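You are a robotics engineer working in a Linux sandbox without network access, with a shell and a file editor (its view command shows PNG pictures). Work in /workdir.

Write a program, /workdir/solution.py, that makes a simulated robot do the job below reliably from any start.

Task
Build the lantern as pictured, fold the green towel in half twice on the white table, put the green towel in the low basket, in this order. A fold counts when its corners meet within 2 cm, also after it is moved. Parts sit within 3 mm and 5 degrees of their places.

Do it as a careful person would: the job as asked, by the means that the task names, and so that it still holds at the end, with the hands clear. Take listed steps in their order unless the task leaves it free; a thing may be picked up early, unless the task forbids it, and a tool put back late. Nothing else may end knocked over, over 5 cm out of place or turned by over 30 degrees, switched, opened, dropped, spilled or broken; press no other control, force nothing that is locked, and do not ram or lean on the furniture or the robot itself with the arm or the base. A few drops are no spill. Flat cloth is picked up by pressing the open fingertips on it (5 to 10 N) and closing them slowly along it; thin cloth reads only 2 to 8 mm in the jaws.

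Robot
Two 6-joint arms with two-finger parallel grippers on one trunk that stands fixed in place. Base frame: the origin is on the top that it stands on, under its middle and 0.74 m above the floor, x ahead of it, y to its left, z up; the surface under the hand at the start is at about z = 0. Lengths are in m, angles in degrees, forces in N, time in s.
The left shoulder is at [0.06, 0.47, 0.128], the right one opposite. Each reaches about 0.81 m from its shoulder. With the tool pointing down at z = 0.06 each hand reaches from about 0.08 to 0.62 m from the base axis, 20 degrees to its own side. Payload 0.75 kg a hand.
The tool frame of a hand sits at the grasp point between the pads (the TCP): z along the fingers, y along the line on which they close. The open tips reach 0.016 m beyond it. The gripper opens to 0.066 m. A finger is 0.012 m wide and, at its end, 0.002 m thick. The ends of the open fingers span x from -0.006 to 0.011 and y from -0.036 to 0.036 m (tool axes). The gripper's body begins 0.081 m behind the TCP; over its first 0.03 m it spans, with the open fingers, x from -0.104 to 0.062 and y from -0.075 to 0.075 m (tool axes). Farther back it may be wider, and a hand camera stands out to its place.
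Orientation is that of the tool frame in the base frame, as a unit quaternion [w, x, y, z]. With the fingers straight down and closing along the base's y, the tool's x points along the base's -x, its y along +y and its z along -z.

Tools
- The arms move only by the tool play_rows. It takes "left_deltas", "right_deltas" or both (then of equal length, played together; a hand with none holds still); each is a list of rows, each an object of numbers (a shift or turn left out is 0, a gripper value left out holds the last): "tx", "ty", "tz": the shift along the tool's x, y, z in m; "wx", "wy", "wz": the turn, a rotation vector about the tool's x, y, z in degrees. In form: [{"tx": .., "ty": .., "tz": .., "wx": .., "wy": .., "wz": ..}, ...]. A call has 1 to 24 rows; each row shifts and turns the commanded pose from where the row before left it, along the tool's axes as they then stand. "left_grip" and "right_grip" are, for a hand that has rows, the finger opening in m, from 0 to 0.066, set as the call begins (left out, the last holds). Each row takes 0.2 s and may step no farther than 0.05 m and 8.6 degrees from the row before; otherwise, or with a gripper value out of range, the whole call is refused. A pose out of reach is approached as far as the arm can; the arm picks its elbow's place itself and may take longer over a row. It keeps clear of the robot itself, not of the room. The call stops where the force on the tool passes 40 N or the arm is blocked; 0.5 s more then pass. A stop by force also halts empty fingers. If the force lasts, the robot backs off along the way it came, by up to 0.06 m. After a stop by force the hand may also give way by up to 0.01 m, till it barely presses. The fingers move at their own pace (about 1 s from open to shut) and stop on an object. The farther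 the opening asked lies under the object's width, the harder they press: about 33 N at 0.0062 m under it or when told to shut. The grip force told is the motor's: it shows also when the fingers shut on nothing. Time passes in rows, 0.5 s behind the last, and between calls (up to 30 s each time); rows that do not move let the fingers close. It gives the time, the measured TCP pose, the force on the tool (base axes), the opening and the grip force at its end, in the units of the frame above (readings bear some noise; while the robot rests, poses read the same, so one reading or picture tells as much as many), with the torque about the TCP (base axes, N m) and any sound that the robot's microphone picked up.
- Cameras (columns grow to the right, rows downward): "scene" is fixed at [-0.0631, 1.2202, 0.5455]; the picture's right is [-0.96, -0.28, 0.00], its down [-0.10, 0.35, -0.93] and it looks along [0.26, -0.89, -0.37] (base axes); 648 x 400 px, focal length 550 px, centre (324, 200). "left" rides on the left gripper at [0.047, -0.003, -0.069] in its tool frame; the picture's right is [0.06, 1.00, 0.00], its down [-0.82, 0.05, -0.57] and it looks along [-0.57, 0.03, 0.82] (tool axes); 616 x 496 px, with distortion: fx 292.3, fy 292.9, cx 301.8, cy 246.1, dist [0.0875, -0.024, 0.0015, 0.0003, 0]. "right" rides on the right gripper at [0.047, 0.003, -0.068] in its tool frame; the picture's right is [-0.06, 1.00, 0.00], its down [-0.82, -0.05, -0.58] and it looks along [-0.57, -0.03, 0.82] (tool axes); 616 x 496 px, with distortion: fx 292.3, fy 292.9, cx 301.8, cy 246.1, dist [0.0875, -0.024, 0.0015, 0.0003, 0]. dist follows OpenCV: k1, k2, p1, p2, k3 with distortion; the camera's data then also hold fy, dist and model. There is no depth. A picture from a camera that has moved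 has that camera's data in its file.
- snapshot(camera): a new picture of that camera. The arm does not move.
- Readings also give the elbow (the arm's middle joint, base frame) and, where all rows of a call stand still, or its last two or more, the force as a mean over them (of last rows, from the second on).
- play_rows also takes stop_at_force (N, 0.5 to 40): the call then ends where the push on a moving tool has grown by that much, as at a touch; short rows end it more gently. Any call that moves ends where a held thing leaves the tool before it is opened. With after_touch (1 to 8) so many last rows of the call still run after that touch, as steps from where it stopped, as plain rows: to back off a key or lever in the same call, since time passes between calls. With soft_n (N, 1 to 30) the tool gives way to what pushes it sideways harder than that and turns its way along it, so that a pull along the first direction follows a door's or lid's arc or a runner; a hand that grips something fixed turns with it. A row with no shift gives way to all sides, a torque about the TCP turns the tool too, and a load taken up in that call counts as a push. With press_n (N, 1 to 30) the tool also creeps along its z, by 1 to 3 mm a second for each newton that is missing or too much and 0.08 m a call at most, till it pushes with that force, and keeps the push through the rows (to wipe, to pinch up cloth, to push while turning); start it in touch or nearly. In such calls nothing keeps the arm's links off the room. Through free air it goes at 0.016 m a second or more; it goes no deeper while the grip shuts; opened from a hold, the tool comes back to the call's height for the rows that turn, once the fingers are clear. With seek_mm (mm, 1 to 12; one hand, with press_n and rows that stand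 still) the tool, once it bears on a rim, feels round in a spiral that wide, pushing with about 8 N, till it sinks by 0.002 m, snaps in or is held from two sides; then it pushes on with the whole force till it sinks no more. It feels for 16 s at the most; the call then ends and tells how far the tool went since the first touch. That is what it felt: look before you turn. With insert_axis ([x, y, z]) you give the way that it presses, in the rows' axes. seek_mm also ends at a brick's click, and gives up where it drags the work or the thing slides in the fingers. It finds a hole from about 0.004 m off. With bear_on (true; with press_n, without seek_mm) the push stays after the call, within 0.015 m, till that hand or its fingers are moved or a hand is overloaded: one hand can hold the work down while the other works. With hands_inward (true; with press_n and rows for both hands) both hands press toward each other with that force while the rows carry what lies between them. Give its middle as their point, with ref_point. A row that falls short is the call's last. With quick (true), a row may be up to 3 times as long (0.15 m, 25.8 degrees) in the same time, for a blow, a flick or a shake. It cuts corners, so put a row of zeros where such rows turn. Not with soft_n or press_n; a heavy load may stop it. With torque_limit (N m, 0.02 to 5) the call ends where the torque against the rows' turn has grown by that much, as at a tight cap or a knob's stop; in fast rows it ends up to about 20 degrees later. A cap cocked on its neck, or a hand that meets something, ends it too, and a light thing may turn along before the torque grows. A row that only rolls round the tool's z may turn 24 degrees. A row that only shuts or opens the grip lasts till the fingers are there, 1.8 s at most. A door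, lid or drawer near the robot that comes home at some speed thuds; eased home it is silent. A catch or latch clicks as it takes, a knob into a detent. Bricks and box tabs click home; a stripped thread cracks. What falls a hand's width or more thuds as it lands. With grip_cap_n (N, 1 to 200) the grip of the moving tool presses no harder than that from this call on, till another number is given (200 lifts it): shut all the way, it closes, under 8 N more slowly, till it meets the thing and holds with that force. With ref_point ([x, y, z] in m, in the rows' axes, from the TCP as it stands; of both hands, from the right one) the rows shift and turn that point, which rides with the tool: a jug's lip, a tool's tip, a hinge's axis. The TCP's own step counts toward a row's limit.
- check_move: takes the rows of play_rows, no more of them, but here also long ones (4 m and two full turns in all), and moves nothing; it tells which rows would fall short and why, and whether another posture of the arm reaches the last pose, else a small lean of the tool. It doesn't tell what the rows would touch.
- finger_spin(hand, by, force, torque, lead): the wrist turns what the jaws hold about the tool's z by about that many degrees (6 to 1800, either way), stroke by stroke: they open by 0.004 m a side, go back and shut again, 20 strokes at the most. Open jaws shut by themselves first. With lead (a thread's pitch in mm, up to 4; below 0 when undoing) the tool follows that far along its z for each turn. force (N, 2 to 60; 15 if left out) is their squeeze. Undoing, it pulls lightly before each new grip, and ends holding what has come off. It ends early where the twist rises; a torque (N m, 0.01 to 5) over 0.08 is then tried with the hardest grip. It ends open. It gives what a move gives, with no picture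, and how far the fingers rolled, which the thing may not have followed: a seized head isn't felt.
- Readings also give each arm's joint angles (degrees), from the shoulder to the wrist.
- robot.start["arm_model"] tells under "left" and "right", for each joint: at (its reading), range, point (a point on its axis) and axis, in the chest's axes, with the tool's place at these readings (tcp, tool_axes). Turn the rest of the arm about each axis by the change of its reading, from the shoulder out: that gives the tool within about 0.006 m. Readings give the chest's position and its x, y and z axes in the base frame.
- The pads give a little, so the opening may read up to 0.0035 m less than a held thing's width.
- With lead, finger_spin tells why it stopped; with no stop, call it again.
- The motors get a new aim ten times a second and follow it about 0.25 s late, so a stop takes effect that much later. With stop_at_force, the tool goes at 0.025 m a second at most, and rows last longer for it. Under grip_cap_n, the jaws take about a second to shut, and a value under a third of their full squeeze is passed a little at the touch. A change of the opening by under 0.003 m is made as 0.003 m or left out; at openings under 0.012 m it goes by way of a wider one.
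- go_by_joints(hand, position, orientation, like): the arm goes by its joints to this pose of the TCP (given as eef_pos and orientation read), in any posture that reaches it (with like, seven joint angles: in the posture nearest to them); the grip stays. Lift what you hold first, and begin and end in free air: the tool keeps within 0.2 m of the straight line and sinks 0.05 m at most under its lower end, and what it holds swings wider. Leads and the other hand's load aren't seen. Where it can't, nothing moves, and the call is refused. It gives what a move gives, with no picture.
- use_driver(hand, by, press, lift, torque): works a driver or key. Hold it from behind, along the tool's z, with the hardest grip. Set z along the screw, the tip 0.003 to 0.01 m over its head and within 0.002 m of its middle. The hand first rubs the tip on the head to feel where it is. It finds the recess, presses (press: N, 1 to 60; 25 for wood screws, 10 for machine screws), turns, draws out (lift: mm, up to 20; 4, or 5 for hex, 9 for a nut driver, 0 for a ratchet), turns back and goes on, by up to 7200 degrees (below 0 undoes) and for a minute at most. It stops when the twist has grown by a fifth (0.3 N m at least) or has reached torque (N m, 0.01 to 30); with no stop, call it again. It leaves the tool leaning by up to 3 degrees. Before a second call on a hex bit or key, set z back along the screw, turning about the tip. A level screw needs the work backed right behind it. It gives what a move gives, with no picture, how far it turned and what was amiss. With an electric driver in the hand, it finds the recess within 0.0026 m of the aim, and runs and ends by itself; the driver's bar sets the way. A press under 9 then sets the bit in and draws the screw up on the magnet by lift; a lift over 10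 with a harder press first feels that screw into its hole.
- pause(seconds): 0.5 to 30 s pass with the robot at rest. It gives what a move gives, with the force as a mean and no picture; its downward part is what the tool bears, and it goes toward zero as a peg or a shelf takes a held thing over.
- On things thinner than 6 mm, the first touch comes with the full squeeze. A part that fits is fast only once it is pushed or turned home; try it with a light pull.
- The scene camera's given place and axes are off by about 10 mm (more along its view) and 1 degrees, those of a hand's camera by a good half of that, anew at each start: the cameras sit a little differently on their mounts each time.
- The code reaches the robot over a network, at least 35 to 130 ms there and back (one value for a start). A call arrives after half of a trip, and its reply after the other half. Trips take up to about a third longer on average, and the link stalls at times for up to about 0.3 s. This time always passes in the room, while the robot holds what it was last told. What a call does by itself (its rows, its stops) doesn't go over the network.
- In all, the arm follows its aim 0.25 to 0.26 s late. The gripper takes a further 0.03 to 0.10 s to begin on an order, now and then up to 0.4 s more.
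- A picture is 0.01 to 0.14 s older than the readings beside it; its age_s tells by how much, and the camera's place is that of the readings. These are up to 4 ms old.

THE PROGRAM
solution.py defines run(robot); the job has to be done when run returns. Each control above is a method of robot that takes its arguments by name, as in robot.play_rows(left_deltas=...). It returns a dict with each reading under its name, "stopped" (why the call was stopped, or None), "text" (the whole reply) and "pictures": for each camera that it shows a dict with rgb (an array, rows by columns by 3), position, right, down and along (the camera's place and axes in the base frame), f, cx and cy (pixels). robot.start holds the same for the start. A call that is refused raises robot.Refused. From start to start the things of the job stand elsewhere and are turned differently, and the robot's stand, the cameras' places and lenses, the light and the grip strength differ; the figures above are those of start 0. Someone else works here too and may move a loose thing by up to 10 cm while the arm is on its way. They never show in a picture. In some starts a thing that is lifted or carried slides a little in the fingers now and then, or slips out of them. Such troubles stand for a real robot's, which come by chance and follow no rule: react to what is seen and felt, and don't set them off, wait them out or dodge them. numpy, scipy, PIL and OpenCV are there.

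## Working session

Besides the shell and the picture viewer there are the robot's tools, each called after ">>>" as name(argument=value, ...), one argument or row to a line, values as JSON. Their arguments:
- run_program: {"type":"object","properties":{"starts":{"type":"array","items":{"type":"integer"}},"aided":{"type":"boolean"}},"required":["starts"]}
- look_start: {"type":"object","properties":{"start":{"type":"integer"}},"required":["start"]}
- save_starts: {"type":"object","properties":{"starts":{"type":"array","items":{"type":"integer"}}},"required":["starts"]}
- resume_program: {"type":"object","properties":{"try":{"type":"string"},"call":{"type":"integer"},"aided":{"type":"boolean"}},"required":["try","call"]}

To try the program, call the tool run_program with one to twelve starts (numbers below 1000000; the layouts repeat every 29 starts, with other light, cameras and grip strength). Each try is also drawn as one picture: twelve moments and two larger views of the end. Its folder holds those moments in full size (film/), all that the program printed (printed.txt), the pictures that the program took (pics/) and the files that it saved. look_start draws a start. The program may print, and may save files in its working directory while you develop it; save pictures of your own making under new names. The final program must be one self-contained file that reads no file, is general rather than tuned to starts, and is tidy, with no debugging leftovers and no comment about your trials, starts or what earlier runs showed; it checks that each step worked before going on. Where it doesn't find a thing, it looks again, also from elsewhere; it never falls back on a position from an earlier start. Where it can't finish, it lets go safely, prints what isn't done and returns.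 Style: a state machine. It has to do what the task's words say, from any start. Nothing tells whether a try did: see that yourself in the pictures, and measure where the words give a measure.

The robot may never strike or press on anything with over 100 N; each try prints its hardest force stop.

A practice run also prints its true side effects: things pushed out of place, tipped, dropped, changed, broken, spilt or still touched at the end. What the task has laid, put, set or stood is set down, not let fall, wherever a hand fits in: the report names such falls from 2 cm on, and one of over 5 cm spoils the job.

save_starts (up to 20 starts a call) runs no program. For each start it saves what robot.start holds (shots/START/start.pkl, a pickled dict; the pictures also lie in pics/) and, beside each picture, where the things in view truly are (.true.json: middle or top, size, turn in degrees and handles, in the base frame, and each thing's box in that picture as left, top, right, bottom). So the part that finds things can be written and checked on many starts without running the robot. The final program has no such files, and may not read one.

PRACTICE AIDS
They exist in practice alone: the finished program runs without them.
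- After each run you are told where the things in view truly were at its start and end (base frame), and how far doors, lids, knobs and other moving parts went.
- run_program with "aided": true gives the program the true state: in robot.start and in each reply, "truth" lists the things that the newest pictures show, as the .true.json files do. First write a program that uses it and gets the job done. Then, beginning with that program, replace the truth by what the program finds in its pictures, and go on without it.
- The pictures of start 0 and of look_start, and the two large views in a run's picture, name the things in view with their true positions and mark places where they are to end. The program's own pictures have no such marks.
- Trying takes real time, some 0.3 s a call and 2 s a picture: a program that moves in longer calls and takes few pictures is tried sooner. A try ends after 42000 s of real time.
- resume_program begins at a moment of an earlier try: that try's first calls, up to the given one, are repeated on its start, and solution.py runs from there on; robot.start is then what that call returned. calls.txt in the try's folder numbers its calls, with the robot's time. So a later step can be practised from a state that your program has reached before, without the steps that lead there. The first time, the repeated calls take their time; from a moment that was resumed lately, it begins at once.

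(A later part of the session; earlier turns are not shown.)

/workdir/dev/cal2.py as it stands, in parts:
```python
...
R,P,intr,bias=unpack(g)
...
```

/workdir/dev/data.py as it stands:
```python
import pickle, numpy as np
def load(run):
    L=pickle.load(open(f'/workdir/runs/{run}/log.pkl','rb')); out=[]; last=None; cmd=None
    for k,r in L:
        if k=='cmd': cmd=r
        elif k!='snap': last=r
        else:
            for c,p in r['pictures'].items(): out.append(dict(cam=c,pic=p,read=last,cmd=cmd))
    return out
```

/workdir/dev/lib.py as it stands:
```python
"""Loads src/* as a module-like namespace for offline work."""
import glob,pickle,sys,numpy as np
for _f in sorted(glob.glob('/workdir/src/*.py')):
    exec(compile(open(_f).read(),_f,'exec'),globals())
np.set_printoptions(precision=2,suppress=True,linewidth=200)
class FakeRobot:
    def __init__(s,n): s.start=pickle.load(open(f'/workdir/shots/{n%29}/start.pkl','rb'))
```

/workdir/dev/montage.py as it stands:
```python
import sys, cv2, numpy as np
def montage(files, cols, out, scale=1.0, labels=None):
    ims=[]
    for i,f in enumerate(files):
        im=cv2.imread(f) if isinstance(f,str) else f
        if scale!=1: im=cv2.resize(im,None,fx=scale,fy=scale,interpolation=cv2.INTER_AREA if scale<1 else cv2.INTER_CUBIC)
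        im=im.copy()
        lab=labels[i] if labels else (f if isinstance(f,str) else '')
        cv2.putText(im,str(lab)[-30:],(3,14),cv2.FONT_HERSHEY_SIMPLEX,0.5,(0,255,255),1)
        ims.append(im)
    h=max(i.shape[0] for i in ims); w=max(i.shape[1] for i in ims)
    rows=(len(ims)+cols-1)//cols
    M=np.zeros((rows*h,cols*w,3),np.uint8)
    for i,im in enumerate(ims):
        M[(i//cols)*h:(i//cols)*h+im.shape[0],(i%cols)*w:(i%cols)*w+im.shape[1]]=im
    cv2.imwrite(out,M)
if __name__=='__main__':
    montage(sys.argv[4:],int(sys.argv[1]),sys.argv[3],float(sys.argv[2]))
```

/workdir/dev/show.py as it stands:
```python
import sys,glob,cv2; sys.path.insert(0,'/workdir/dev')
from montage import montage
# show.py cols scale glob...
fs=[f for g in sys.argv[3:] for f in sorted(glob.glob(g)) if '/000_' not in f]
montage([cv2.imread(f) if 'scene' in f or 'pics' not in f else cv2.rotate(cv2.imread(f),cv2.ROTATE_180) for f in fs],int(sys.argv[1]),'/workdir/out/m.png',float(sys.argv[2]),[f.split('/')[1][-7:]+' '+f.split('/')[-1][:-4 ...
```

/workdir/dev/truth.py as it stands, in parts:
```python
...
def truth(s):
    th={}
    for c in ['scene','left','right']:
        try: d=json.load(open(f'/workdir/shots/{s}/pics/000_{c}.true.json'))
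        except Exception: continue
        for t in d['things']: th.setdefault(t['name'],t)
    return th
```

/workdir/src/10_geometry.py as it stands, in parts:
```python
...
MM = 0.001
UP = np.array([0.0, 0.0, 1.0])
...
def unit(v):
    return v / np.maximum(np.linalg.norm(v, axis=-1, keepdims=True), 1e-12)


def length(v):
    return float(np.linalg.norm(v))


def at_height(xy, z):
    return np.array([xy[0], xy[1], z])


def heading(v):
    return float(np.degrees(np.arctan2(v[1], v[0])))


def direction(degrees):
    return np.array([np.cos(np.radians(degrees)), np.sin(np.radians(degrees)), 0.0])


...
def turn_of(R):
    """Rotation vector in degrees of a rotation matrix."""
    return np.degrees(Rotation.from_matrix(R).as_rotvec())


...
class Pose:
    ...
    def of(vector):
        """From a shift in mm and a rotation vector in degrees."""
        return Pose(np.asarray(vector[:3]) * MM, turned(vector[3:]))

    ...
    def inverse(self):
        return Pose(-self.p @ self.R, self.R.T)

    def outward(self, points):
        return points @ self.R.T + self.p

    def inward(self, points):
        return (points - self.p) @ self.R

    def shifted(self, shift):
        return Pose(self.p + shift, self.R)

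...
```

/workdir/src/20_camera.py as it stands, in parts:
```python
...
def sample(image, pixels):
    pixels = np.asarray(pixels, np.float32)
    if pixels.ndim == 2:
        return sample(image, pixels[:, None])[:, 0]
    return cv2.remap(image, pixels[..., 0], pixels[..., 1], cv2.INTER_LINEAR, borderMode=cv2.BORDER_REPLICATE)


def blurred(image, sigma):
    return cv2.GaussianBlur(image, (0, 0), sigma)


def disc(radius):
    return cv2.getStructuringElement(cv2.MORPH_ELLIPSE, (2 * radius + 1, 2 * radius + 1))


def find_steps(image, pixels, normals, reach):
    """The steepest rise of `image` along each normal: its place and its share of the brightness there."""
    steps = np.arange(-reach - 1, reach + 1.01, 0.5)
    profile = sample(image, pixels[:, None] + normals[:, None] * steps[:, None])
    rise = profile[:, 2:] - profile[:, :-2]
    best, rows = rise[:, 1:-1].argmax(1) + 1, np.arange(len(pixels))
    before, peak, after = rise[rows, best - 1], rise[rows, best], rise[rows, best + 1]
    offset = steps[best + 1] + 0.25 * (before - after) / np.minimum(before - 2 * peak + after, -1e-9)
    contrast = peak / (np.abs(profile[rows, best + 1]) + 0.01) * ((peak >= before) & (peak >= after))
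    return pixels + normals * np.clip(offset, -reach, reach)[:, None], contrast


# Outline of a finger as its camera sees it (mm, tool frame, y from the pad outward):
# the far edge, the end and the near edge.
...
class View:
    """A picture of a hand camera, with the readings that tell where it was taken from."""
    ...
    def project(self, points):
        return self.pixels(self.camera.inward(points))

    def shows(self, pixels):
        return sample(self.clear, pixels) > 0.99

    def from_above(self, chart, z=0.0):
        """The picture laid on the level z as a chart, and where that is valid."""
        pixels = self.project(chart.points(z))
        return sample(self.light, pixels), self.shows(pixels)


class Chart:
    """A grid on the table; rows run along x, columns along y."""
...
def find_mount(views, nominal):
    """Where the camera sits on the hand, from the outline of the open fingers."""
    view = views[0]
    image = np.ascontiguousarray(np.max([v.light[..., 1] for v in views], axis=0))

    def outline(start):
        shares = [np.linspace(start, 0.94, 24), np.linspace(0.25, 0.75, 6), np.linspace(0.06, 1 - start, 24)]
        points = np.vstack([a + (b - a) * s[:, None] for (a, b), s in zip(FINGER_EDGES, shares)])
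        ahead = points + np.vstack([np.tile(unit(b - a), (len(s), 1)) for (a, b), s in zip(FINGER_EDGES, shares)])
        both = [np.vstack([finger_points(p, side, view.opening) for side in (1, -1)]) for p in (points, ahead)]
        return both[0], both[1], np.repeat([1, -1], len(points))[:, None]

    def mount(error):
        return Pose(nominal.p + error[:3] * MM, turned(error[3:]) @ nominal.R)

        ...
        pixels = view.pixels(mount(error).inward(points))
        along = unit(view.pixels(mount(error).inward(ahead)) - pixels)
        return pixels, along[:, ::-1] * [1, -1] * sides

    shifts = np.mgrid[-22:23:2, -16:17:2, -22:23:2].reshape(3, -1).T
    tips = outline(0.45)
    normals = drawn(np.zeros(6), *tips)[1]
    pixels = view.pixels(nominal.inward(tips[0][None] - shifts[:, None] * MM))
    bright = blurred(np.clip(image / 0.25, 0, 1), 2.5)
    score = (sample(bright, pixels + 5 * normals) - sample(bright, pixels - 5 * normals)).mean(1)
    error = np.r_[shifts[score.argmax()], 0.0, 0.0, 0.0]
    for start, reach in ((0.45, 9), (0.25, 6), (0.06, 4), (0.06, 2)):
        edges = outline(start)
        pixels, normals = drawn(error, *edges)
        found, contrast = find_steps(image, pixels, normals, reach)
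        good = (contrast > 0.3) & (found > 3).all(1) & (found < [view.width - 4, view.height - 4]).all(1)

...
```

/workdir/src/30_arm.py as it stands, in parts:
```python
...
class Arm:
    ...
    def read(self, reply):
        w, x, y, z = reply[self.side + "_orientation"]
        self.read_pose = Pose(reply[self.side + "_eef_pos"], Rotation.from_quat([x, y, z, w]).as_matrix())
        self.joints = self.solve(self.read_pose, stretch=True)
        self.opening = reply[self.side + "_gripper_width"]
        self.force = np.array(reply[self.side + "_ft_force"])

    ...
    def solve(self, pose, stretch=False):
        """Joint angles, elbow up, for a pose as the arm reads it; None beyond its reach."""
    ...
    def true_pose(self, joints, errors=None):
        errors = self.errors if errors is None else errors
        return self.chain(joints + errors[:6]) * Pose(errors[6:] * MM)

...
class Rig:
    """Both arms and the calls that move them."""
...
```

View /workdir/start0/pics/000_scene.png

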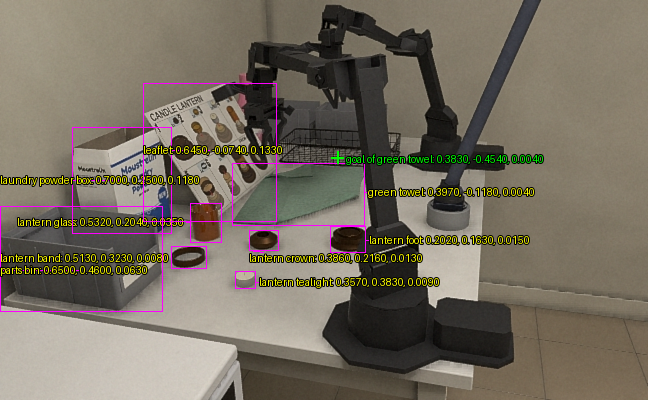

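```bash
cd /workdir && ls runs runs/006_start13/pics | head -100; cat dev/cal5.py; cat shots/13/pics/*scene*.true.json 2>/dev/null | head -c 3500; ls shots/13 shots/13/*
```

```text
runs:
003_start3
004_start3
005_start3
006_start13
006_start42
006_start71
007_start3
008_start13
009_start13
009_start42
009_start71
010_start13
010_start42
010_start71
011_start20
011_start5
012_start13
013_start13
014_start13
015_start13
016_start13
017_start13

runs/006_start13/pics:
000_left.json
000_left.png
000_right.json
000_right.png
000_scene.json
000_scene.png
005_left.json
005_left.png
007_left.json
007_left.png
010_left.json
010_left.png
012_left.json
012_left.png
015_left.json
015_left.png
017_left.json
017_left.png
020_left.json
020_left.png
022_left.json
022_left.png
025_left.json
025_left.png
027_left.json
027_left.png
030_left.json
030_left.png
032_left.json
032_left.png
035_left.json
035_left.png
037_left.json
037_left.png
040_left.json
040_left.png
042_left.json
042_left.png
045_left.json
045_left.png
047_left.json
047_left.png
050_left.json
050_left.png
052_left.json
052_left.png
055_left.json
055_left.png
058_left.json
058_left.png
060_left.json
060_left.png
063_left.json
063_left.png
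065_left.json
065_left.png
068_left.json
068_left.png
070_left.json
070_left.png
073_left.json
073_left.png
075_left.json
075_left.png
078_left.json
078_left.png
080_left.json
080_left.png
082_left.json
082_left.png
085_left.json
085_left.png
088_left.json
088_left.png
090_left.json
import sys; sys.path.insert(0,'dev')
from vis0 import *
from data import load
import pickle
from montage import montage
np.set_printoptions(precision=2,suppress=True,linewidth=200)
M=pickle.load(open('out/mount.pkl','rb'))
MT={('left',0):[-3.19,-0.91,5.98,0.54,0.17,0],('left',1):[-9.31,-0.29,3.05,-0.25,-0.13,0],('left',2):[7.86,-2.39,-9.74,-0.58,0.15,0],
('right',0):[5.23,-2.91,-8.37,-0.51,-0.66,0],('right',1):[-4.28,-0.55,1.74,-0.03,-0.22,0],('right',2):[1.38,-1.86,-8.19,0.47,0.32,0]}
def cam(h,m): return M[h][0]+np.array(m[:3])/1e3,Rot.from_rotvec(np.radians(m[3:])).as_matrix()@M[h][1]
V=[]
for ri,run in enumerate(['006_start13','006_start42','006_start71']):
    D=load(run)
    for i in list(range(57,63))+list(range(89,95)):
        v=View(D[i]['pic']); v.lin=np.ascontiguousarray(cv2.GaussianBlur((v.raw[...,1]/255.).astype(np.float32)**2.2,(0,0),0.7)); v.c=v.c-0.5
        V.append((D[i]['cam'],ri,v,D[i]['read'][D[i]['cam']+'_gripper_width']))
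v=V[0][2]; t,R=cam('left',MT['left',0])
def ray(u,w): return R@v.rays([[615-u,495-w]])[0]
def plane(a,b,w):
    n=np.cross(ray(*a),ray(*b)); return n,n@(t-[0,w/2,0])
def pt(uv,other):
    d=ray(*uv); o=t-[0,0.033,0]; n,c=other; return o+d*(c-n@o)/(n@d)
A2=plane((228,0),(280,275),.0201); B2=plane((280,275),(277,304),.0201); C2=plane((277,304),(20,193),.0201)
L=np.array([[pt((121,60),A2),pt((205,270),A2)],[pt((205,270),B2),pt((197,300),B2)],[pt((197,300),C2),pt((60,242),C2)]])*1e3
print(L)
def pts(L,k,s,w,f): 
    P=(L[k,0]+(L[k,1]-L[k,0])*f[:,None])/1e3; P[:,1]=s*(P[:,1]+w/2); return P
keys=list(MT); x=np.r_[L.ravel(),np.concatenate([MT[k] for k in keys])]; x0=x.copy()
def unp(x): return x[:18].reshape(3,2,3),{k:x[18+6*i:24+6*i] for i,k in enumerate(keys)}
for it,reach in enumerate([14,8,4,3,2]):
    L,mt=unp(x); ms=[]
    for h,ri,v,w in V:
        t,R=cam(h,mt[h,ri])
        for s in(1,-1):
            for k in range(3):
                f=np.linspace(0.2,0.8,6) if k==1 else np.linspace(0.06,0.94,25)
                uv=v.pix((pts(L,k,s,w,f)-t)@R); tg=unit(v.pix((pts(L,k,s,w,f+0.01)-t)@R)-uv); n=np.c_[tg[:,1],-tg[:,0]]*s
                ss=np.arange(-reach-1,reach+1.01,0.5); prof=sample(v.lin,uv[:,None]+n[:,None]*ss[None,:,None])
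                if it==0 and k==0 and h=='left' and ri==0 and w>.06: print(prof[10,[0,-1]])
                g=prof[:,2:]-prof[:,:-2]; ss=ss[1:-1]; kk=g[:,1:-1].argmax(1)+1; i=np.arange(len(kk)); a,b,c=g[i,kk-1],g[i,kk],g[i,kk+1]
                e=uv+n*(ss[kk]+0.25*(a-c)/np.minimum(a-2*b+c,-1e-9))[:,None]; ok=(b>0.01)&v.inside(e)&(b>=a)&(b>=c)
                ms.append((h,ri,v,w,s,k,f[ok],e[ok],n[ok]))
    def res(x,pr=True):
        L,mt=unp(x); cams={k:cam(k[0],mt[k]) for k in keys}
        r=[((v.pix((pts(L,k,s,w,f)-cams[h,ri][0])@cams[h,ri][1])-e)*n).sum(1) for h,ri,v,w,s,k,f,e,n in ms]
        if not pr: return r
        return np.concatenate(r+[(x[:18]-x0[:18])/20,(x[18:]-x0[18:])/np.tile([1.5,1.5,1.5,.1,.1,3],6)])
    x=least_squares(res,x,loss='soft_l1',f_scale=0.3,max_nfev=8).x
    r=res(x,False); print(it,sum(map(len,r)),[np.median(np.abs(np.concatenate([a for a,m in zip(r,ms) if m[5]==k]))).round(2) for k in range(3)])
L,mt=unp(x); print(L.round(2).tolist())
for k in keys: print(k,mt[k],mt[k]-MT[k])
for w in [.066,.055,.045,.035,.02,.01]: print(w,[np.median(np.concatenate([a for a,m in zip(r,ms) if m[5]==k and m[4]==s and abs(m[3]-w)<.002])).round(2) for s in(1,-1) for k in range(3)])
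{"time_s": 0.0, "things": [{"name": "lantern foot", "centre": [0.314, 0.181, 0.015], "size": [0.088, 0.088, 0.03], "yaw": -98.0, "tilt": 0, "foot_top_z": [0.0, 0.03], "box": [252, 260, 308, 297]}, {"name": "lantern cup", "centre": [0.3, 0.396, 0.007], "size": [0.045, 0.045, 0.014], "yaw": 127.0, "tilt": 0, "foot_top_z": [0.0, 0.014], "box": [211, 338, 249, 368]}, {"name": "lantern tealight", "centre": [0.38, 0.299, 0.009], "size": [0.038, 0.038, 0.017], "yaw": 3.0, "tilt": 0, "foot_top_z": [0.0, 0.017], "box": [194, 296, 222, 319]}, {"name": "lantern glass", "centre": [0.47, 0.228, 0.035], "size": [0.062, 0.062, 0.07], "yaw": -88.0, "tilt": 0, "foot_top_z": [0.0, 0.07], "box": [153, 237, 197, 294]}, {"name": "lantern band", "centre": [0.474, 0.323, 0.008], "size": [0.07, 0.07, 0.016], "yaw": -30.0, "tilt": 0, "foot_top_z": [0.0, 0.016], "box": [113, 291, 166, 324]}, {"name": "lantern crown", "centre": [0.202, 0.253, 0.013], "size": [0.064, 0.064, 0.025], "yaw": -41.0, "tilt": 0, "foot_top_z": [0.0, 0.025], "box": [315, 291, 361, 323]}, {"name": "green towel", "centre": [0.387, -0.113, 0.004], "corners": [[0.33, 0.041, 0.004], [0.254, -0.347, 0.003], [0.429, -0.326, 0.014], [0.505, 0.129, 0.003]], "top_z": 0.018, "own_corners": [[0.254, -0.347, 0.003], [0.395, -0.222, 0.008], [0.505, 0.129, 0.003], [0.418, -0.054, 0.008]], "lies_open": 0.81, "box": [195, 191, 378, 264]}, {"name": "white table", "top": [0.35, -0.1, 0.0], "size": [1.28, 0.84], "yaw": -90.0}, {"name": "low basket", "top": [0.399, -0.453, 0.004], "size": [0.182, 0.362], "yaw": -90.0}, {"name": "leaflet", "centre": [0.648, -0.105, 0.133], "size": [0.42, 0.193, 0.265], "yaw": -93.0, "tilt": 0, "foot_top_z": [0.0, 0.265], "box": [81, 86, 263, 251]}, {"name": "low basket", "centre": [0.399, -0.453, 0.034], "size":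 [0.194, 0.374, 0.068], "yaw": -90.0, "tilt": 0, "foot_top_z": [0.0, 0.068], "box": [254, 151, 407, 199]}, {"name": "laundry powder box", "centre": [0.7, 0.25, 0.118], "size": [0.19, 0.098, 0.235], "yaw": -90.0, "tilt": 0, "foot_top_z": [0.0, 0.235], "box": [0, 122, 106, 280]}]}shots/13/start.pkl

shots/13:
pics
start.pkl

shots/13/pics:
000_left.json
000_left.png
000_left.true.json
000_right.json
000_right.png
000_right.true.json
000_scene.json
000_scene.png
000_scene.true.json
```

```bash
cd /workdir && python3 dev/show.py 3 0.75 'runs/006_start13/pics/00[57]_left.png' 'runs/006_start13/pics/01[25]_left.png' 'runs/006_start42/pics/03[07]_left.png' 'runs/006_start71/pics/0[67]0_left.png' 'runs/006_start71/pics/085_left.png'; cat dev/cal3.py
```

```text
import sys; sys.path.insert(0,'dev')
from kin0 import *
from base0 import q2R
import pickle
from scipy.optimize import least_squares
np.set_printoptions(precision=2,suppress=True,linewidth=220)
P=pickle.load(open('out/poses.pkl','rb'))
M={}
for h in('left','right'):
    E=[e for e in P if e[2]==h]
    t=[];rr=[];t2=[]
    for ri,i,_,pos,Rc,x,cov,rd,cmd in E:
        p=np.array(rd[h+'_eef_pos']);R=q2R(rd[h+'_orientation']); t.append(R.T@(pos-p)); rr.append(R.T@Rc)
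        p2,R2=fk(h,q_from_read(h,rd[h+'_joint angles'])); t2.append(R2.T@(pos-p2))
    t=np.array(t);t2=np.array(t2); Rm=Rot.from_matrix(rr).mean(); M[h]=(t.mean(0),Rm.as_matrix())
    print(h,(t.mean(0)*1e3).round(3).tolist(),t.std(0)*1e3,t2.mean(0)*1e3,t2.std(0)*1e3,np.degrees(Rm.as_rotvec()).round(3).tolist(),np.degrees((Rot.from_matrix(rr)*Rm.inv()).as_rotvec()).std(0))
pickle.dump(M,open('out/mount.pkl','wb'))
def grav(h,q):
    p,R,e,w,ax,pt=fk(h,q,True)
    ms=[((SH[h]+e)/2,0.8,1),((e+w)/2,0.9,2),(w+R[:,2]*0.08+R[:,0]*-0.01,0.8,5)]
    return np.array([sum(ax[j]@np.cross(c-pt[j],[0,0,-9.81*m]) for c,m,k in ms if k>=j) for j in range(6)])
for h in('left','right'):
  for run in range(3):
    E=[e for e in P if e[2]==h and e[0]==run]
    Q=[];T=[];G=[];W=[]
    for ri,i,_,pos,Rc,x,cov,rd,cmd in E:
        R=Rc@M[h][1].T; q=ik(h,pos-R@M[h][0],R); Q.append(q); G.append(grav(h,q))
        T.append((pos+x[:3]/1e3,Rot.from_rotvec(np.radians(x[3:])).as_matrix()@Rc)); W.append(np.linalg.cholesky(np.linalg.inv(cov+np.diag([.2]*3+[.03]*3)**2)).T)
    def model(z,q,g):
        dq=z[:6]+z[12:18]*g+z[18:24]*np.tanh(g/0.05)
        p,R=fk(h,q+np.radians(dq)); return p+R@(M[h][0]+z[6:9]/1e3),R@Rot.from_rotvec(np.radians(z[9:12])).as_matrix()@M[h][1]
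    def err(z):
        out=[]
        for q,g,(tp,tR) in zip(Q,G,T):
            p,R=model(z,q,g); out.append(np.r_[(tp-p)*1e3,np.degrees(Rot.from_matrix(tR@R.T).as_rotvec())])
        return np.array(out)
    for mode,sg in [('off',np.r_[[3]*6,[6]*3,[.6]*3,[1e-4]*12]),('sag',np.r_[[3]*6,[6]*3,[.6]*3,[3]*6,[1e-4]*6]),('play',np.r_[[3]*6,[6]*3,[.6]*3,[3]*6,[1]*6])]:
        r=least_squares(lambda z:np.r_[np.einsum('nij,nj->ni',W,err(z)).ravel(),z/sg],np.zeros(24),loss='soft_l1',f_scale=2)
        z=r.x; print(h,run,mode,'off',z[:6],'mount',z[6:12],'sag',z[12:18],'play',z[18:],'rms',1.48*np.median(np.abs(err(z)),0))
    if run==0 and h=='left':
        print(np.array(G).mean(0),np.array(G).std(0)); print(err(z)[-12:])
```

View /workdir/out/m.png

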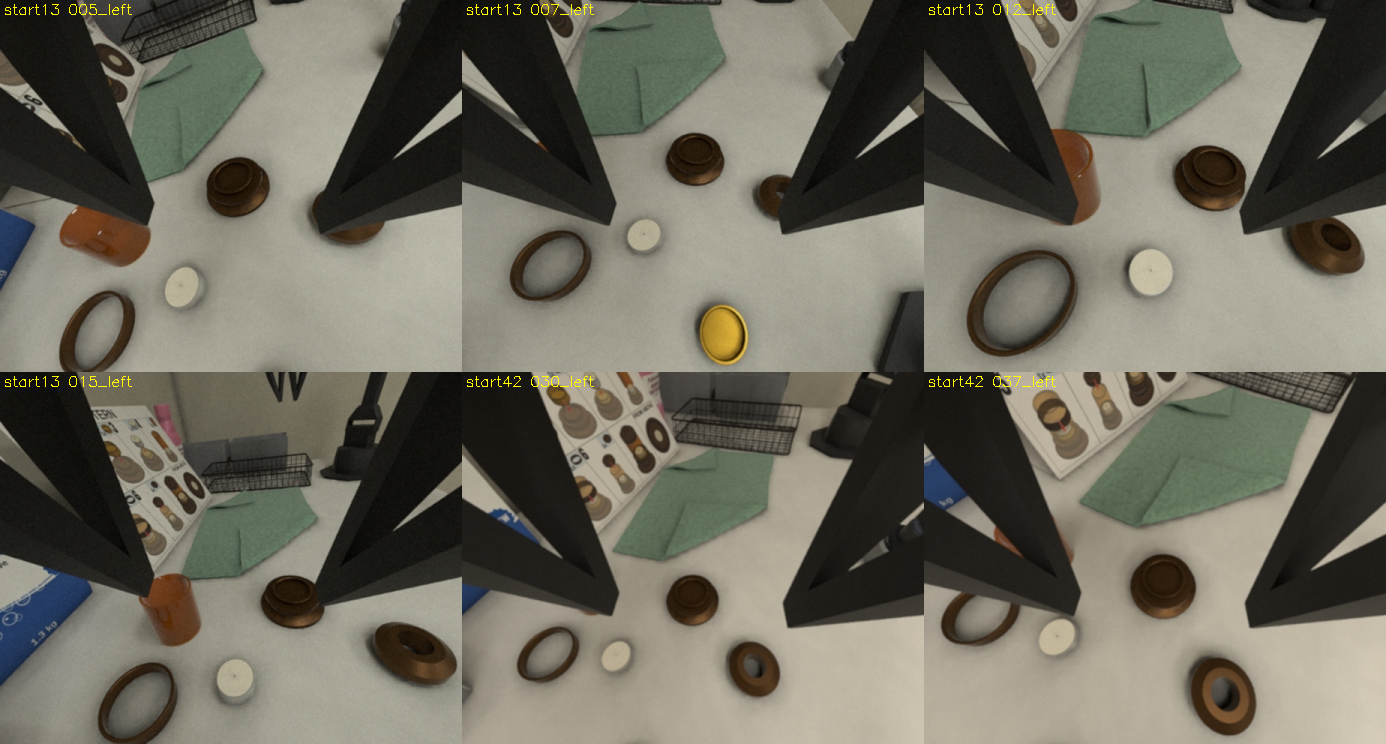

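```bash
cd /workdir && cat dev/truth.py dev/cal2.py | head -60; python3 - <<'E'
import sys; sys.path.insert(0,'dev')
import json,glob,numpy as np,itertools
N=['foot','cup','tealight','glass','band','crown']; R=dict(zip(N,[44,22.5,19,31,35,32]))
for n in range(29):
    T={}
    for f in glob.glob(f'shots/{n}/pics/*.true.json')+glob.glob(f'shots/{n+29}/pics/*.true.json'):
        for t in json.load(open(f))['things']:
            if 'centre' in t: T[t['name']]=t
    P={k:np.array(T['lantern '+k]['centre'][:2])*1e3 for k in N if 'lantern '+k in T}
    g=min((np.linalg.norm(P[a]-P[b])-R[a]-R[b],a,b) for a,b in itertools.combinations(P,2))
    print(n,' '.join('%s %d,%d'%(k[:2],*p) for k,p in P.items()),'gap %.0f %s %s'%g)
E
```

```text
import json
def truth(s):
    th={}
    for c in ['scene','left','right']:
        try: d=json.load(open(f'/workdir/shots/{s}/pics/000_{c}.true.json'))
        except Exception: continue
        for t in d['things']: th.setdefault(t['name'],t)
    return th
import sys; sys.path.insert(0,'dev')
from vis0 import *
from cal1 import POS
from data import load
import pickle
np.set_printoptions(precision=2,suppress=True,linewidth=200)
runs=['006_start13','006_start42','006_start71']
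V=[]
for ri,run in enumerate(runs):
    D=load(run)
    for i,ms,x in pickle.load(open(f'out/{run}_ms.pkl','rb')):
        if len(ms)<3: continue
        v=View(D[i]['pic']); v.rgb=v.raw=None; V.append([ri,i,v,ms,x.copy(),D[i]['read'],D[i]['cam'],D[i]['cmd']])
names=list(POS)
g0=np.concatenate([SH0[n].rims[:,:2].ravel()*1e3 for n in names]+[POS[n][:2]*1e3 for n in names]+[np.zeros(4+3)])
nr=sum(SH0[n].rims[:,:2].size for n in names)
sig=np.r_[np.tile([1.0,2.0],nr//2),np.full(12,0.05),[0.5,0.5,0.5,0.5],[.3]*3]
def unpack(g):
    R={};k=0
    for n in names: m=SH0[n].rims[:,:2].size; R[n]=g[k:k+m].reshape(-1,2)/1e3; k+=m
    P={n:np.r_[g[k+2*j:k+2*j+2]/1e3,0] for j,n in enumerate(names)}
    return R,P,g[k+12:k+16],g[k+16:]
sig[1]=0.05
def res(e,x,g):
    R,P,intr,bias=unpack(g); v=e[2]; f0,c0,k0=v.f.copy(),v.c.copy(),v.k.copy()
    v.f=f0+intr[0]; v.c=c0+intr[1:3]; v.k[0]+=intr[3]/100
    Rc=Rot.from_rotvec(np.radians(x[3:])).as_matrix()@v.R
    r=np.concatenate([resid(v,m,R[n],v.pos+x[:3]/1e3,Rc,P[n])+(bias[e[0]] if n!='tealight' else 0) for n,m in e[3].items()])
    v.f,v.c,v.k=f0,c0,k0
    return r
g=g0.copy()
for it in range(5):
    H=np.diag(1/sig**2)*30; b=-(g-g0)/sig**2*30; st=[]; allr=[]
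    for e in V:
        r=res(e,e[4],g); w=1/(1+(r/0.4)**2)/0.3**2; allr.append(r)
        Jx=np.stack([(res(e,e[4]+d*1e-3,g)-r)/1e-3 for d in np.eye(6)],1)
        if it in(0,2): e_J=np.stack([(res(e,e[4],g+d*1e-3)-r)/1e-3 for d in np.eye(len(g))],1).astype(np.float32); e[8:]=[e_J]
        Jg=e[8].astype(float)
        A=Jx.T@(Jx*w[:,None]); B=Jx.T@(Jg*w[:,None]); a=-Jx.T@(w*r); Ai=np.linalg.inv(A)
        H+=Jg.T@(Jg*w[:,None])-B.T@Ai@B; b+=-Jg.T@(w*r)-B.T@Ai@a; st.append((Ai,B,a))
    dg=np.linalg.solve(H,b); g+=dg
    for e,(Ai,B,a) in zip(V,st): e[4]+=Ai@(a-B@dg)
    print(it,np.median(np.abs(np.concatenate(allr))))
R,P,intr,bias=unpack(g)
for n in names: print(n,(R[n]*1e3).round(2).tolist(),P[n]*1e3)
print(intr,bias)
for n in names:
    rr=[];II=[]
    for e in V:
        r=res(e,e[4],g);k=0
        for nn,m in e[3].items():
            if nn==n: rr.append(r[k:k+len(m['I'])]);II.append(m['I'])
0 fo 202,163 cu 57,283 te 357,383 gl 532,204 ba 513,323 cr 386,216 gap 55 glass band
1 fo 278,164 cu 156,237 te 168,358 gl 491,194 ba 360,308 cr 21,215 gap 76 foot cup
2 fo 176,269 cu 418,377 te 264,118 gl 320,317 ba 500,286 cr 318,463 gap 61 cup glass
3 fo 160,188 cu 196,399 te 301,423 gl 573,171 ba 435,295 cr 373,164 gap 66 cup tealight
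4 fo 289,175 cu 455,324 te 440,204 gl 550,311 ba 69,245 cr 239,350 gap 42 cup glass
5 fo 223,239 cu 195,448 te 483,372 gl 462,284 ba 557,319 cr 346,543 gap 35 glass band
6 fo 349,245 cu 264,349 te 230,440 gl 450,496 ba 503,371 cr 370,379 gap 56 cup tealight
7 fo 139,131 cu 267,408 te 350,235 gl 539,197 ba 445,315 cr 174,343 gap 59 cup crown
8 fo 117,140 cu 349,216 te 499,310 gl 501,219 ba 291,386 cr 21,237 gap 41 tealight glass
9 fo 141,184 cu 386,445 te 81,289 gl 552,216 ba 272,330 cr 343,220 gap 58 foot tealight
10 fo 250,448 cu 178,316 te 347,595 gl 366,498 ba 582,506 cr 403,371 gap 49 tealight glass
11 fo 187,151 cu 524,125 te 304,174 gl 411,269 ba 347,455 cr 530,238 gap 56 foot tealight
12 fo 160,131 cu 277,189 te 507,171 gl 342,339 ba 543,304 cr 166,352 gap 64 foot cup
13 fo 314,181 cu 300,396 te 380,299 gl 470,228 ba 474,323 cr 202,253 gap 29 glass band
14 fo 416,208 cu 208,188 te 214,40 gl 154,304 ba 316,342 cr 524,315 gap 74 cup glass
15 fo 107,120 cu 212,229 te 297,203 gl 401,209 ba 451,375 cr 330,401 gap 47 cup tealight
16 fo 123,89 te 242,203 gl 499,201 ba 317,298 cr 159,291 gap 67 tealight band
17 fo 127,131 cu 387,302 te 173,390 gl 500,312 ba 266,301 cr 335,166 gap 60 cup glass
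18 fo 220,243 cu 559,276 te 473,512 gl 501,367 ba 318,545 cr 392,353 gap 47 glass crown
19 fo 105,314 cu 279,531 te 551,476 gl 467,395 ba 285,616 cr 273,360 gap 28 cup band
20 fo 299,405 cu 338,160 te 367,300 gl 567,192 ba 456,354 cr 441,171 gap 49 cup crown
21 fo 119,318 cu 241,79 te 210,384 gl 519,240 ba 409,280 cr 259,266 gap 49 foot tealight
22 fo 182,113 cu 182,328 te 514,193 gl 338,157 ba 395,338 cr 91,238 gap 73 cup crown
23 fo 112,94 cu 392,319 te 264,349 gl 342,215 ba 484,290 cr 97,332 gap 39 cup band
24 fo 192,168 cu 369,345 gl 461,279 ba 237,439 cr 489,186 gap 34 glass crown
25 fo 134,111 cu 120,276 te 248,256 gl 460,257 ba 440,422 cr 312,145 gap 77 tealight crown
26 fo 250,510 cu 289,637 te 455,515 gl 413,386 ba 353,486 cr 240,386 gap 27 foot band
27 fo 140,176 cu 246,407 te 393,273 gl 471,173 ba 121,298 cr 375,352 gap 30 tealight crown
28 fo 198,94 cu 166,304 te 390,308 gl 399,390 ba 545,275 cr 272,411 gap 32 tealight glass
```

```bash
cd /workdir && python3 - <<'E'
import re
s=open('src/20_camera.py').read()
old=s[s.index('def find_steps'):s.index('# Outline of a finger')]
new='''def find_steps(image, pixels, normals, mix, reach):
    """The steepest rise of a mix of colours along each normal: its place and its share of the brightness."""
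    steps = np.arange(-reach - 1, reach + 1.01, 0.5)
    profile = (sample(image, pixels[:, None] + normals[:, None] * steps[:, None]) * mix[..., None, :]).sum(2)
    rise = profile[:, 2:] - profile[:, :-2]
    best, rows = rise[:, 1:-1].argmax(1) + 1, np.arange(len(pixels))
    before, peak, after = rise[rows, best - 1], rise[rows, best], rise[rows, best + 1]
    offset = steps[best + 1] + 0.25 * (before - after) / np.minimum(before - 2 * peak + after, -1e-9)
    contrast = peak / (np.abs(profile[rows, best + 1]) + 0.01) * ((peak >= before) & (peak >= after))
    return pixels + normals * np.clip(offset, -reach, reach)[:, None], contrast


'''
s=s.replace(old,new)
s=s.replace("image = np.ascontiguousarray(np.max([v.light[..., 1] for v in views], axis=0))","image = np.mean([v.light for v in views], axis=0)")
s=s.replace("bright = blurred(np.clip(image / 0.25, 0, 1), 2.5)","bright = blurred(np.clip(image[..., 1] / 0.25, 0, 1), 2.5)")
s=s.replace("find_steps(image, pixels, normals, reach)\n        good = (contrast > 0.3)","find_steps(image, pixels, normals, np.full(3, 1 / 3), reach)\n        good = (contrast > 0.15)")
open('src/20_camera.py','w').write(s)
E
cat > src/40_parts.py <<'E'


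# ---------------------------------------------------------------- finding the lantern's parts

class Shape:
    """A part as a solid of revolution. Walls and rims are (radius, height) in mm; a negative radius faces inward."""

    def __init__(self, name, colour, outer, rims, inner=((0, 0),)):
        self.name, self.colour, self.rims = name, np.array(colour), np.array(rims) * MM
        outer, inner = np.array(outer) * MM, np.array(inner) * MM
        self.radius, self.height = outer.max(0)
        self.levels = np.unique(np.r_[np.arange(0, self.height, MM), outer[:, 1], inner[:, 1]])
        self.outer, self.inner = (np.interp(self.levels, wall[:, 1], wall[:, 0]) for wall in (outer, inner))

    def met_at(self, eye, points):
        """How far along the way from the eye to each point the solid is first met; infinite where it is not."""
        rays = points - eye
        share = (self.levels - eye[2]) / rays[:, 2:]
        radius = np.hypot(eye[0] + rays[:, :1] * share, eye[1] + rays[:, 1:2] * share)
        return np.where((self.inner <= radius) & (radius <= self.outer) & (share > 0), share, np.inf).min(1)

    def silhouette(self, eye):
        """Points on the outline as seen from the eye, with the directions along it and away from the solid."""
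        spokes = np.array([direction(angle) for angle in range(0, 360, 4)])
        points = [spokes * abs(radius) + UP * height for radius, height in self.rims]
        away = [spokes * np.sign(radius) for radius, _ in self.rims]
        along = [np.cross(UP, spokes)] * len(self.rims)
        if self.height > 2 * self.radius and length(eye[:2]) > self.radius:
            heights = np.arange(0.003, self.height - 0.002, 0.0025)[:, None]
            for side in (1, -1):
                spoke = direction(heading(eye) + side * np.degrees(np.arccos(self.radius / length(eye[:2]))))
                points.append(spoke * self.radius + UP * heights)
                away.append(spoke + 0 * heights)
                along.append(UP + 0 * heights)
        points, along, away = map(np.vstack, (points, along, away))
        free = np.isinf(self.met_at(eye, points + away * 0.0002)) | (self is TEALIGHT)
        return points[free], along[free], away[free]


TABLE_COLOUR, BROWN = np.array([0.85, 0.85, 0.85]), (0.10, 0.045, 0.02)
FOOT = Shape("foot", BROWN, [(44, 0), (44, 5.5), (30, 14), (30, 17), (37, 21), (37, 24), (27.6, 24.1), (27.6, 30)],
             [(44, 0), (44, 5.5), (37, 24), (27.6, 30)], [(0, 24), (23.2, 24.1)])
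CUP = Shape("cup", (1.0, 0.55, 0.06), [(22.5, 0), (22.5, 14)], [(22.5, 0), (22.5, 14)], [(0, 2), (19.7, 2.1)])
TEALIGHT = Shape("tealight", (1.2, 1.1, 1.0), [(18.4, 0), (18.4, 16.6)], [(18.4, 16.6)])
GLASS = Shape("glass", (0.45, 0.10, 0.025), [(31, 0), (31, 70)], [(31, 0), (31, 70)])
BAND = Shape("band", BROWN, [(35, 0), (35, 16)], [(35, 0), (35, 16), (-31.7, 0), (-31.7, 16)], [(31.7, 0)])
CROWN = Shape("crown", BROWN, [(27.3, 0), (27.3, 5.9), (32, 6), (32, 16.6), (21.5, 25)],
              [(27.3, 0), (32, 6), (32, 16.6), (21.5, 25)])
PARTS = (FOOT, CUP, TEALIGHT, GLASS, BAND, CROWN)


class Outline:
    """The edges that a part should show in a view, and the colour in which each stands out from what is behind it."""

    def __init__(self, view, shape, pose, others):
        points, along, away = shape.silhouette(pose.inward(view.camera.p))
        behind, nearest = np.tile(TABLE_COLOUR, (len(points), 1)), np.full(len(points), np.inf)
        for other, place in others.items():
            met = other.met_at(place.inward(view.camera.p), place.inward(pose.outward(points + away * MM)))
            behind[met < nearest], nearest = other.colour, np.minimum(met, nearest)
        step = (behind - shape.colour) / (behind + shape.colour + 0.05)
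        strongest = np.eye(3)[np.abs(step).argmax(1)]
        pixels, ahead, beside = (view.project(pose.outward(points + 0.0001 * shift)) for shift in (0, along, away))
        normals = unit(ahead - pixels)[:, ::-1] * [1, -1]
        normals *= np.sign(((beside - pixels) * normals).sum(1, keepdims=True))
        keep = (nearest > 1) & (np.abs(step).max(1) > 0.1)
        self.whole = len(points)
        self.points, self.pixels, self.normals = points[keep], pixels[keep], normals[keep]
        self.mix, self.strength = (strongest * np.sign(step))[keep], np.abs(step).max(1)[keep]


class Sighting:
    """A part's outline fitted to a picture."""

    def __init__(self, view, shape, pose, match, extent):
        self.view, self.shape, self.pose = view, shape, pose
        self.match = match                 # share of the visible outline that lies on edges
        self.extent = extent               # share of the whole outline that does
        self.in_camera = view.camera.inverse() * pose


def search_near(view, shape, guess, others, slack):
    """The guess shifted to where the outline matches the picture best."""
    outline = Outline(view, shape, guess, others)
    every = slice(None, None, len(outline.points) // 45 + 1)
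    normals, mix = outline.normals[every], outline.mix[every]
    sight = guess.p - view.camera.p
    pixel = length(sight) / view.focal[0]
    across = unit(np.cross(sight, view.camera.R[:, 1]))
    aside = np.linspace(-slack, slack, min(2 * int(slack / pixel / 2.5) + 3, 41))
    deeper = np.linspace(-1.5 * slack, 1.5 * slack, 2 * int(slack / pixel * shape.radius / length(sight) / 2) + 3)
    grid = np.stack(np.meshgrid(aside, aside, deeper), -1).reshape(-1, 3)
    shifts = grid @ np.array([across, np.cross(across, unit(sight)), unit(sight)])
    pixels = view.project(guess.outward(outline.points[every]) + shifts[:, None])
    reach = max(2.5, 0.8 * (aside[1] - aside[0]) / pixel)
    outside, inside = ((sample(view.light, pixels + side * reach * normals) * mix).sum(2) for side in (1, -1))
    step = (outside - inside) / (np.abs(outside + inside) + 0.05) / outline.strength[every]
    shown = view.shows(pixels)
    return guess.shifted(shifts[((np.clip(step, -0.7, 0.7) * shown).sum(1) / (shown.sum(1) + 6)).argmax()])


def sight(view, shape, guess, others=None, slack=0.0, lean=0.3):
    """Fits a part near a guessed pose that may be off by `slack` and tilted by `lean`; None if it is not there."""
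    others = others or {}
    middle = view.camera.inward(guess.p)
    if middle[2] < 0.5 * length(middle) or len(Outline(view, shape, guess, others).points) < 14:
        return None
    start = pose = search_near(view, shape, guess, others, slack) if slack else guess
    prior, change = np.array([1 / 6, 1 / 6, 1 / 6, 1 / lean, 1 / lean]), np.zeros(5)

    def placed(change):
        return start * Pose.of(np.r_[change, 0])

    for reach in (6, 4, 2, 2):
        outline = Outline(view, shape, pose, others)
        if len(outline.points) < 14:
            return None
        found, contrast = find_steps(view.light, outline.pixels, outline.normals, outline.mix, reach)
        shown = view.shows(outline.pixels) & view.shows(found)
        good = shown & (contrast > 0.13 * outline.strength)

        def gaps(change):
            return ((view.project(placed(change).outward(outline.points)) - found) * outline.normals).sum(1)

        misfit = gaps(change)
        slopes = np.stack([(gaps(change + 0.01 * axis) - misfit) / 0.01 for axis in np.eye(5)], 1)
        step = np.zeros(5)
        for scale in (reach, reach / 2, reach / 3, reach / 4):
            weights = good / (1 + ((misfit + slopes @ step) / scale) ** 2)
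            step = -np.linalg.solve(slopes.T * weights @ slopes + np.diag(prior ** 2),
                                    slopes.T @ (weights * misfit) + prior ** 2 * change)
        change = change + step
        pose = placed(change)
    hits = (good & (np.abs(gaps(change)) < 1.0)).sum()
    if hits < 14 or hits < 0.55 * shown.sum():
        return None
    return Sighting(view, shape, pose, hits / shown.sum(), hits / outline.whole)


def colour_fits(sighting):
    """Whether the picture has the part's colour just inside the fitted outline."""
    outline = Outline(sighting.view, sighting.shape, sighting.pose, {})
    inside = outline.pixels - 3 * outline.normals
    red, green, blue = np.median(sample(sighting.view.light, inside)[sighting.view.shows(outline.pixels)], axis=0)
    if sighting.shape is TEALIGHT:
        return red > 0.6 and 0.55 * red < blue < 1.05 * red
    if red < 1.8 * blue:
        return False
    if sighting.shape is CUP:
        return green > 0.12 and green > 2.5 * blue
    if sighting.shape is GLASS:
        return red > 2.8 * green and red > 0.12
    return red < 3.4 * green and green < 0.12


def spot_parts(view, shapes, slack):
    """Sightings of these parts, standing anywhere on the table in the view."""
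    chart = Chart(view.camera.p - 0.6, view.camera.p + 0.6, 0.003)
    image, valid = view.from_above(chart, 0.015)
    red, blue = image[..., 0], image[..., 2]
    warm = cv2.morphologyEx(np.uint8((red > 1.7 * blue + 0.005) & valid), cv2.MORPH_CLOSE, disc(2))
    bright = blurred(red, 1.5)
    pale = np.uint8((bright > 1.08 * cv2.morphologyEx(bright, cv2.MORPH_OPEN, disc(11)) + 0.03) & (blue > 0.4) & valid)
    sightings = []
    for mask, kinds in ((warm, set(shapes) - {TEALIGHT}), (cv2.erode(pale, disc(3)), set(shapes) & {TEALIGHT})):
        for contour in cv2.findContours(mask, cv2.RETR_EXTERNAL, cv2.CHAIN_APPROX_NONE)[0]:
            (column, row), radius = cv2.minEnclosingCircle(contour)
            ray = at_height(chart.place([row, column]), 0.015) - view.camera.p
            found = []
            for shape in kinds:
                if (0.2 if shape is TEALIGHT else 0.6) < radius * chart.step / shape.radius < (3.2 if shape is GLASS else 1.8):
                    middle = view.camera.p + ray * (shape.height / 2 - view.camera.p[2]) / ray[2]
                    found.append(sight(view, shape, Pose(at_height(middle, 0)), slack=0.015 + 0.2 * slack))
            found = [s for s in found if s and s.extent > 0.45 and abs(s.pose.p[2]) < slack and colour_fits(s)]
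            if found:
                sightings.append(max(found, key=lambda s: s.match + 0.2 * s.extent))
    return sightings


def agreed(sightings, within):
    """Of the sightings of each part, those that agree best on where it stands."""
    kept = []
    for shape in PARTS:
        own = [s for s in sightings if s.shape is shape]
        groups = [[s for s in own if length(s.pose.p - middle.pose.p) < within] for middle in own]
        kept += max(groups, key=lambda group: sum(s.match * s.extent for s in group), default=[])
    return kept


def calibrate(arms, sightings, known):
    """Fits the arms' errors so that all sightings of a part meet on the table; gives the parts' places."""
    shapes = [shape for shape in PARTS if shape not in known and any(s.shape is shape for s in sightings)]
    views = list({id(s.view): s.view for s in sightings}.values())
    spread = np.tile([3, 3, 3, 3, 3, 3, 2, 2, 2], len(arms))
    middles = np.array([s.in_camera.outward(UP * s.shape.height / 2) for s in sightings])
    ranges = np.linalg.norm(middles, axis=1)
    radii = np.array([s.shape.radius * s.view.focal[0] for s in sightings]) / ranges
    weights = np.array([min(1.0, s.extent + 0.1) ** 2 for s in sightings])[:, None]

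    def unpack(values):
        errors = dict(zip(arms, values[:len(spread)].reshape(-1, 9)))
        places = values[len(spread):-1].reshape(-1, 2) * MM
        return errors, {**known, **{shape: at_height(xy, 0) for shape, xy in zip(shapes, places)}}

    def misfit(values):
        errors, places = unpack(values)
        cameras = {id(v): v.arm.true_pose(v.joints, errors[v.arm]) * v.arm.mount for v in views}
        expected = np.array([cameras[id(s.view)].inward(places[s.shape] + UP * s.shape.height / 2) for s in sightings])
        aside = (unit(expected) - unit(middles)) / 0.003
        size = (np.log(np.linalg.norm(expected, axis=1) / ranges) * radii - values[-1]) / 0.4
        return np.r_[(np.c_[aside, size] * weights).ravel(), values[:len(spread)] / spread, values[-1] / 0.3]

    start = [np.median([s.pose.p[:2] for s in sightings if s.shape is shape], axis=0) / MM for shape in shapes]
    values = np.concatenate([arm.errors for arm in arms] + start + [[0.0]])
    for loss, scale in (("soft_l1", 3.0), ("cauchy", 2.0)):
        fit = least_squares(misfit, values, loss=loss, f_scale=scale, max_nfev=25)
        values = fit.x
    errors, places = unpack(values)
    for arm in arms:
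        arm.errors = errors[arm]
    return places, fit
E
cat > dev/t_parts.py <<'E'
import sys; sys.path.insert(0,'dev')
from lib import *
from data import load
from truth import truth
import time
run=sys.argv[1]; n=int(run.split('start')[1]); T=truth(n%29)
rig=Rig(FakeRobot(n)); D=load(run); V={'left':[],'right':[]}
for d in D:
    if d['cam'] in V and d['read'] is not None:
        a=getattr(rig,d['cam']); a.read(d['read'])
        if a.opening>0.06 and len(V[a.side])<int(sys.argv[2]): V[a.side].append(View(d['pic'],a))
for a in (rig.left,rig.right):
    t=time.time(); nom=a.mount; a.mount=find_mount(V[a.side],nom); print(a.side,len(V[a.side]),(a.mount.p-nom.p)*1e3,turn_of(a.mount.R@nom.R.T),time.time()-t)
    for v in V[a.side]: v.place()
t=time.time(); S=[]
for i,v in enumerate(V['left']+V['right']):
    ss=spot_parts(v,PARTS,0.06); S+=ss
    print(i,v.arm.side[0],' '.join('%s(%d,%d,%d|%.2f,%.2f)'%(s.shape.name[:2],*((s.pose.p-at_height(T['lantern '+s.shape.name]['centre'],0))*1e3),s.match,s.extent) for s in ss))
print(time.time()-t); t=time.time()
K=agreed(S,0.07); print(len(S),len(K))
pl,fit=calibrate([rig.left,rig.right],K,{}); print(time.time()-t,rig.left.errors,rig.right.errors,fit.x[-1])
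r=fit.fun[:4*len(K)].reshape(-1,4); print('res',np.median(np.abs(r),0),np.percentile(np.abs(r),90,0))
for s,p in pl.items(): print(s.name,(p-at_height(T['lantern '+s.name]['centre'],0))*1e3)
E
python3 dev/t_parts.py 006_start13 14
```

```text
left 14 [-4.17  1.16  5.16] [0.4  0.14 0.62] 0.16775727272033691
right 14 [ 7.66 -0.18 -6.82] [-0.2  -0.66  0.15] 0.09144473075866699
0 l ba(-7,-4,-14|0.95,0.84) ba(-8,-3,-13|0.97,0.86) fo(-10,-3,0|0.99,0.99) te(-9,-4,-7|1.00,1.00)
1 l cr(248,65,19|0.90,0.90) fo(-9,-9,12|1.00,1.00) te(-9,-11,1|1.00,1.00)
2 l ba(-2,-21,13|0.86,0.86) cu(-1,-19,8|0.90,0.90) fo(-4,-13,25|1.00,1.00) te(-3,-17,17|1.00,1.00)
3 l cr(257,64,15|0.88,0.88) fo(-5,-6,14|0.91,0.84) te(-6,-6,7|1.00,1.00)
4 l cr(256,67,25|0.78,0.65) fo(-2,-9,16|0.99,0.80) cr(0,-9,15|0.66,0.66) te(-1,-12,7|1.00,1.00)
5 l cr(280,-51,-37|0.78,0.47) fo(-8,-9,9|1.00,1.00) te(-7,-10,-1|1.00,1.00)
6 l cr(256,65,10|0.94,0.94) cr(268,-37,35|0.66,0.47) te(-8,-3,7|1.00,1.00)
7 l cr(243,70,23|0.92,0.57) fo(-4,-9,13|0.98,0.98) te(-3,-12,1|1.00,0.79)
8 l cr(264,72,32|0.73,0.46) cu(5,-15,12|0.95,0.95) fo(3,-12,28|0.90,0.90) te(184,-343,-8|0.62,0.62) te(4,-15,20|1.00,1.00)
9 l fo(-4,-7,14|0.96,0.96) te(-5,-8,3|1.00,1.00)
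10 l ba(-13,-14,-12|0.98,0.98) fo(-18,-10,3|1.00,1.00) te(468,-586,-20|0.57,0.49) te(-14,-12,-6|1.00,1.00)
11 l cr(263,72,31|0.66,0.57) cr(263,73,32|0.67,0.58) fo(1,-8,25|0.97,0.80) te(1,-11,16|1.00,1.00)
12 l ba(1,-30,4|0.88,0.66) ba(0,-28,7|0.92,0.68) cu(-1,-23,6|1.00,1.00) fo(-7,-17,23|1.00,1.00) cr(-4,-19,17|0.80,0.80) te(-5,-21,17|1.00,1.00)
13 l ba(-9,-6,-15|0.94,0.91) ba(-9,-6,-15|0.94,0.92) fo(-13,-6,2|1.00,1.00) cr(-13,-6,5|0.93,0.93) te(-10,-6,-8|1.00,1.00)
14 r fo(-7,14,9|1.00,1.00) te(227,310,19|0.56,0.56) te(-5,15,12|1.00,1.00) te(-26,-19,37|0.61,0.61)
15 r fo(-6,16,13|0.99,0.99) cr(-2,-8,38|0.55,0.55) te(4,34,2|1.00,1.00)
16 r ba(0,16,9|0.86,0.86) fo(-6,12,9|1.00,1.00) te(246,322,20|0.60,0.60)
17 r fo(-8,14,8|0.99,0.99) te(226,315,22|0.56,0.56) te(-6,14,13|1.00,1.00)
18 r fo(-2,12,15|0.98,0.98) fo(-118,151,-26|0.67,0.67) te(3,20,15|1.00,1.00) te(-12,-18,37|0.66,0.66)
19 r ba(-157,197,-13|0.60,0.50) fo(4,10,17|1.00,1.00) te(17,39,9|0.97,0.97) te(7,8,22|1.00,1.00)
20 r fo(-1,18,18|1.00,1.00) te(12,55,-1|0.99,0.99)
21 r cr(111,240,-28|0.56,0.56) fo(-7,13,7|0.99,0.99) te(155,319,-21|0.58,0.58) te(-6,13,12|1.00,1.00)
22 r fo(-1,12,22|1.00,1.00) te(9,37,13|1.00,1.00) te(-7,-12,40|0.94,0.94)
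23 r fo(-7,15,11|0.97,0.97) cr(-1,-10,37|0.56,0.56) te(-6,17,15|1.00,1.00)
24 r fo(1,12,16|0.98,0.98) fo(-128,154,-23|0.65,0.65) te(6,23,15|1.00,1.00) te(-1,-17,36|0.69,0.69) te(-38,254,14|0.57,0.57)
25 r fo(-3,14,12|0.97,0.93) te(-1,17,15|1.00,1.00)
26 r fo(4,17,18|1.00,1.00) te(6,27,17|1.00,1.00)
27 r fo(6,12,17|0.99,0.99) te(12,34,12|1.00,1.00) te(5,-15,35|0.80,0.80)
12.20715594291687
98 80
0.8797411918640137 [-1.84  0.15 -0.09  3.29 -1.16 -1.79  0.51 -0.93  1.85] [-0.18  0.09  0.28 -1.49  2.07 -0.38 -0.33  0.37  0.53] 0.04494743001642269
res [0.2  0.22 0.05 0.67] [0.66 0.55 0.19 2.01]
foot [-0.03 -1.96  0.  ]
cup [ 2.01 -1.89  0.  ]
tealight [ 1.42 -2.48  0.  ]
band [ 1.33 -3.58  0.  ]
crown [271.47  66.43   0.  ]
```

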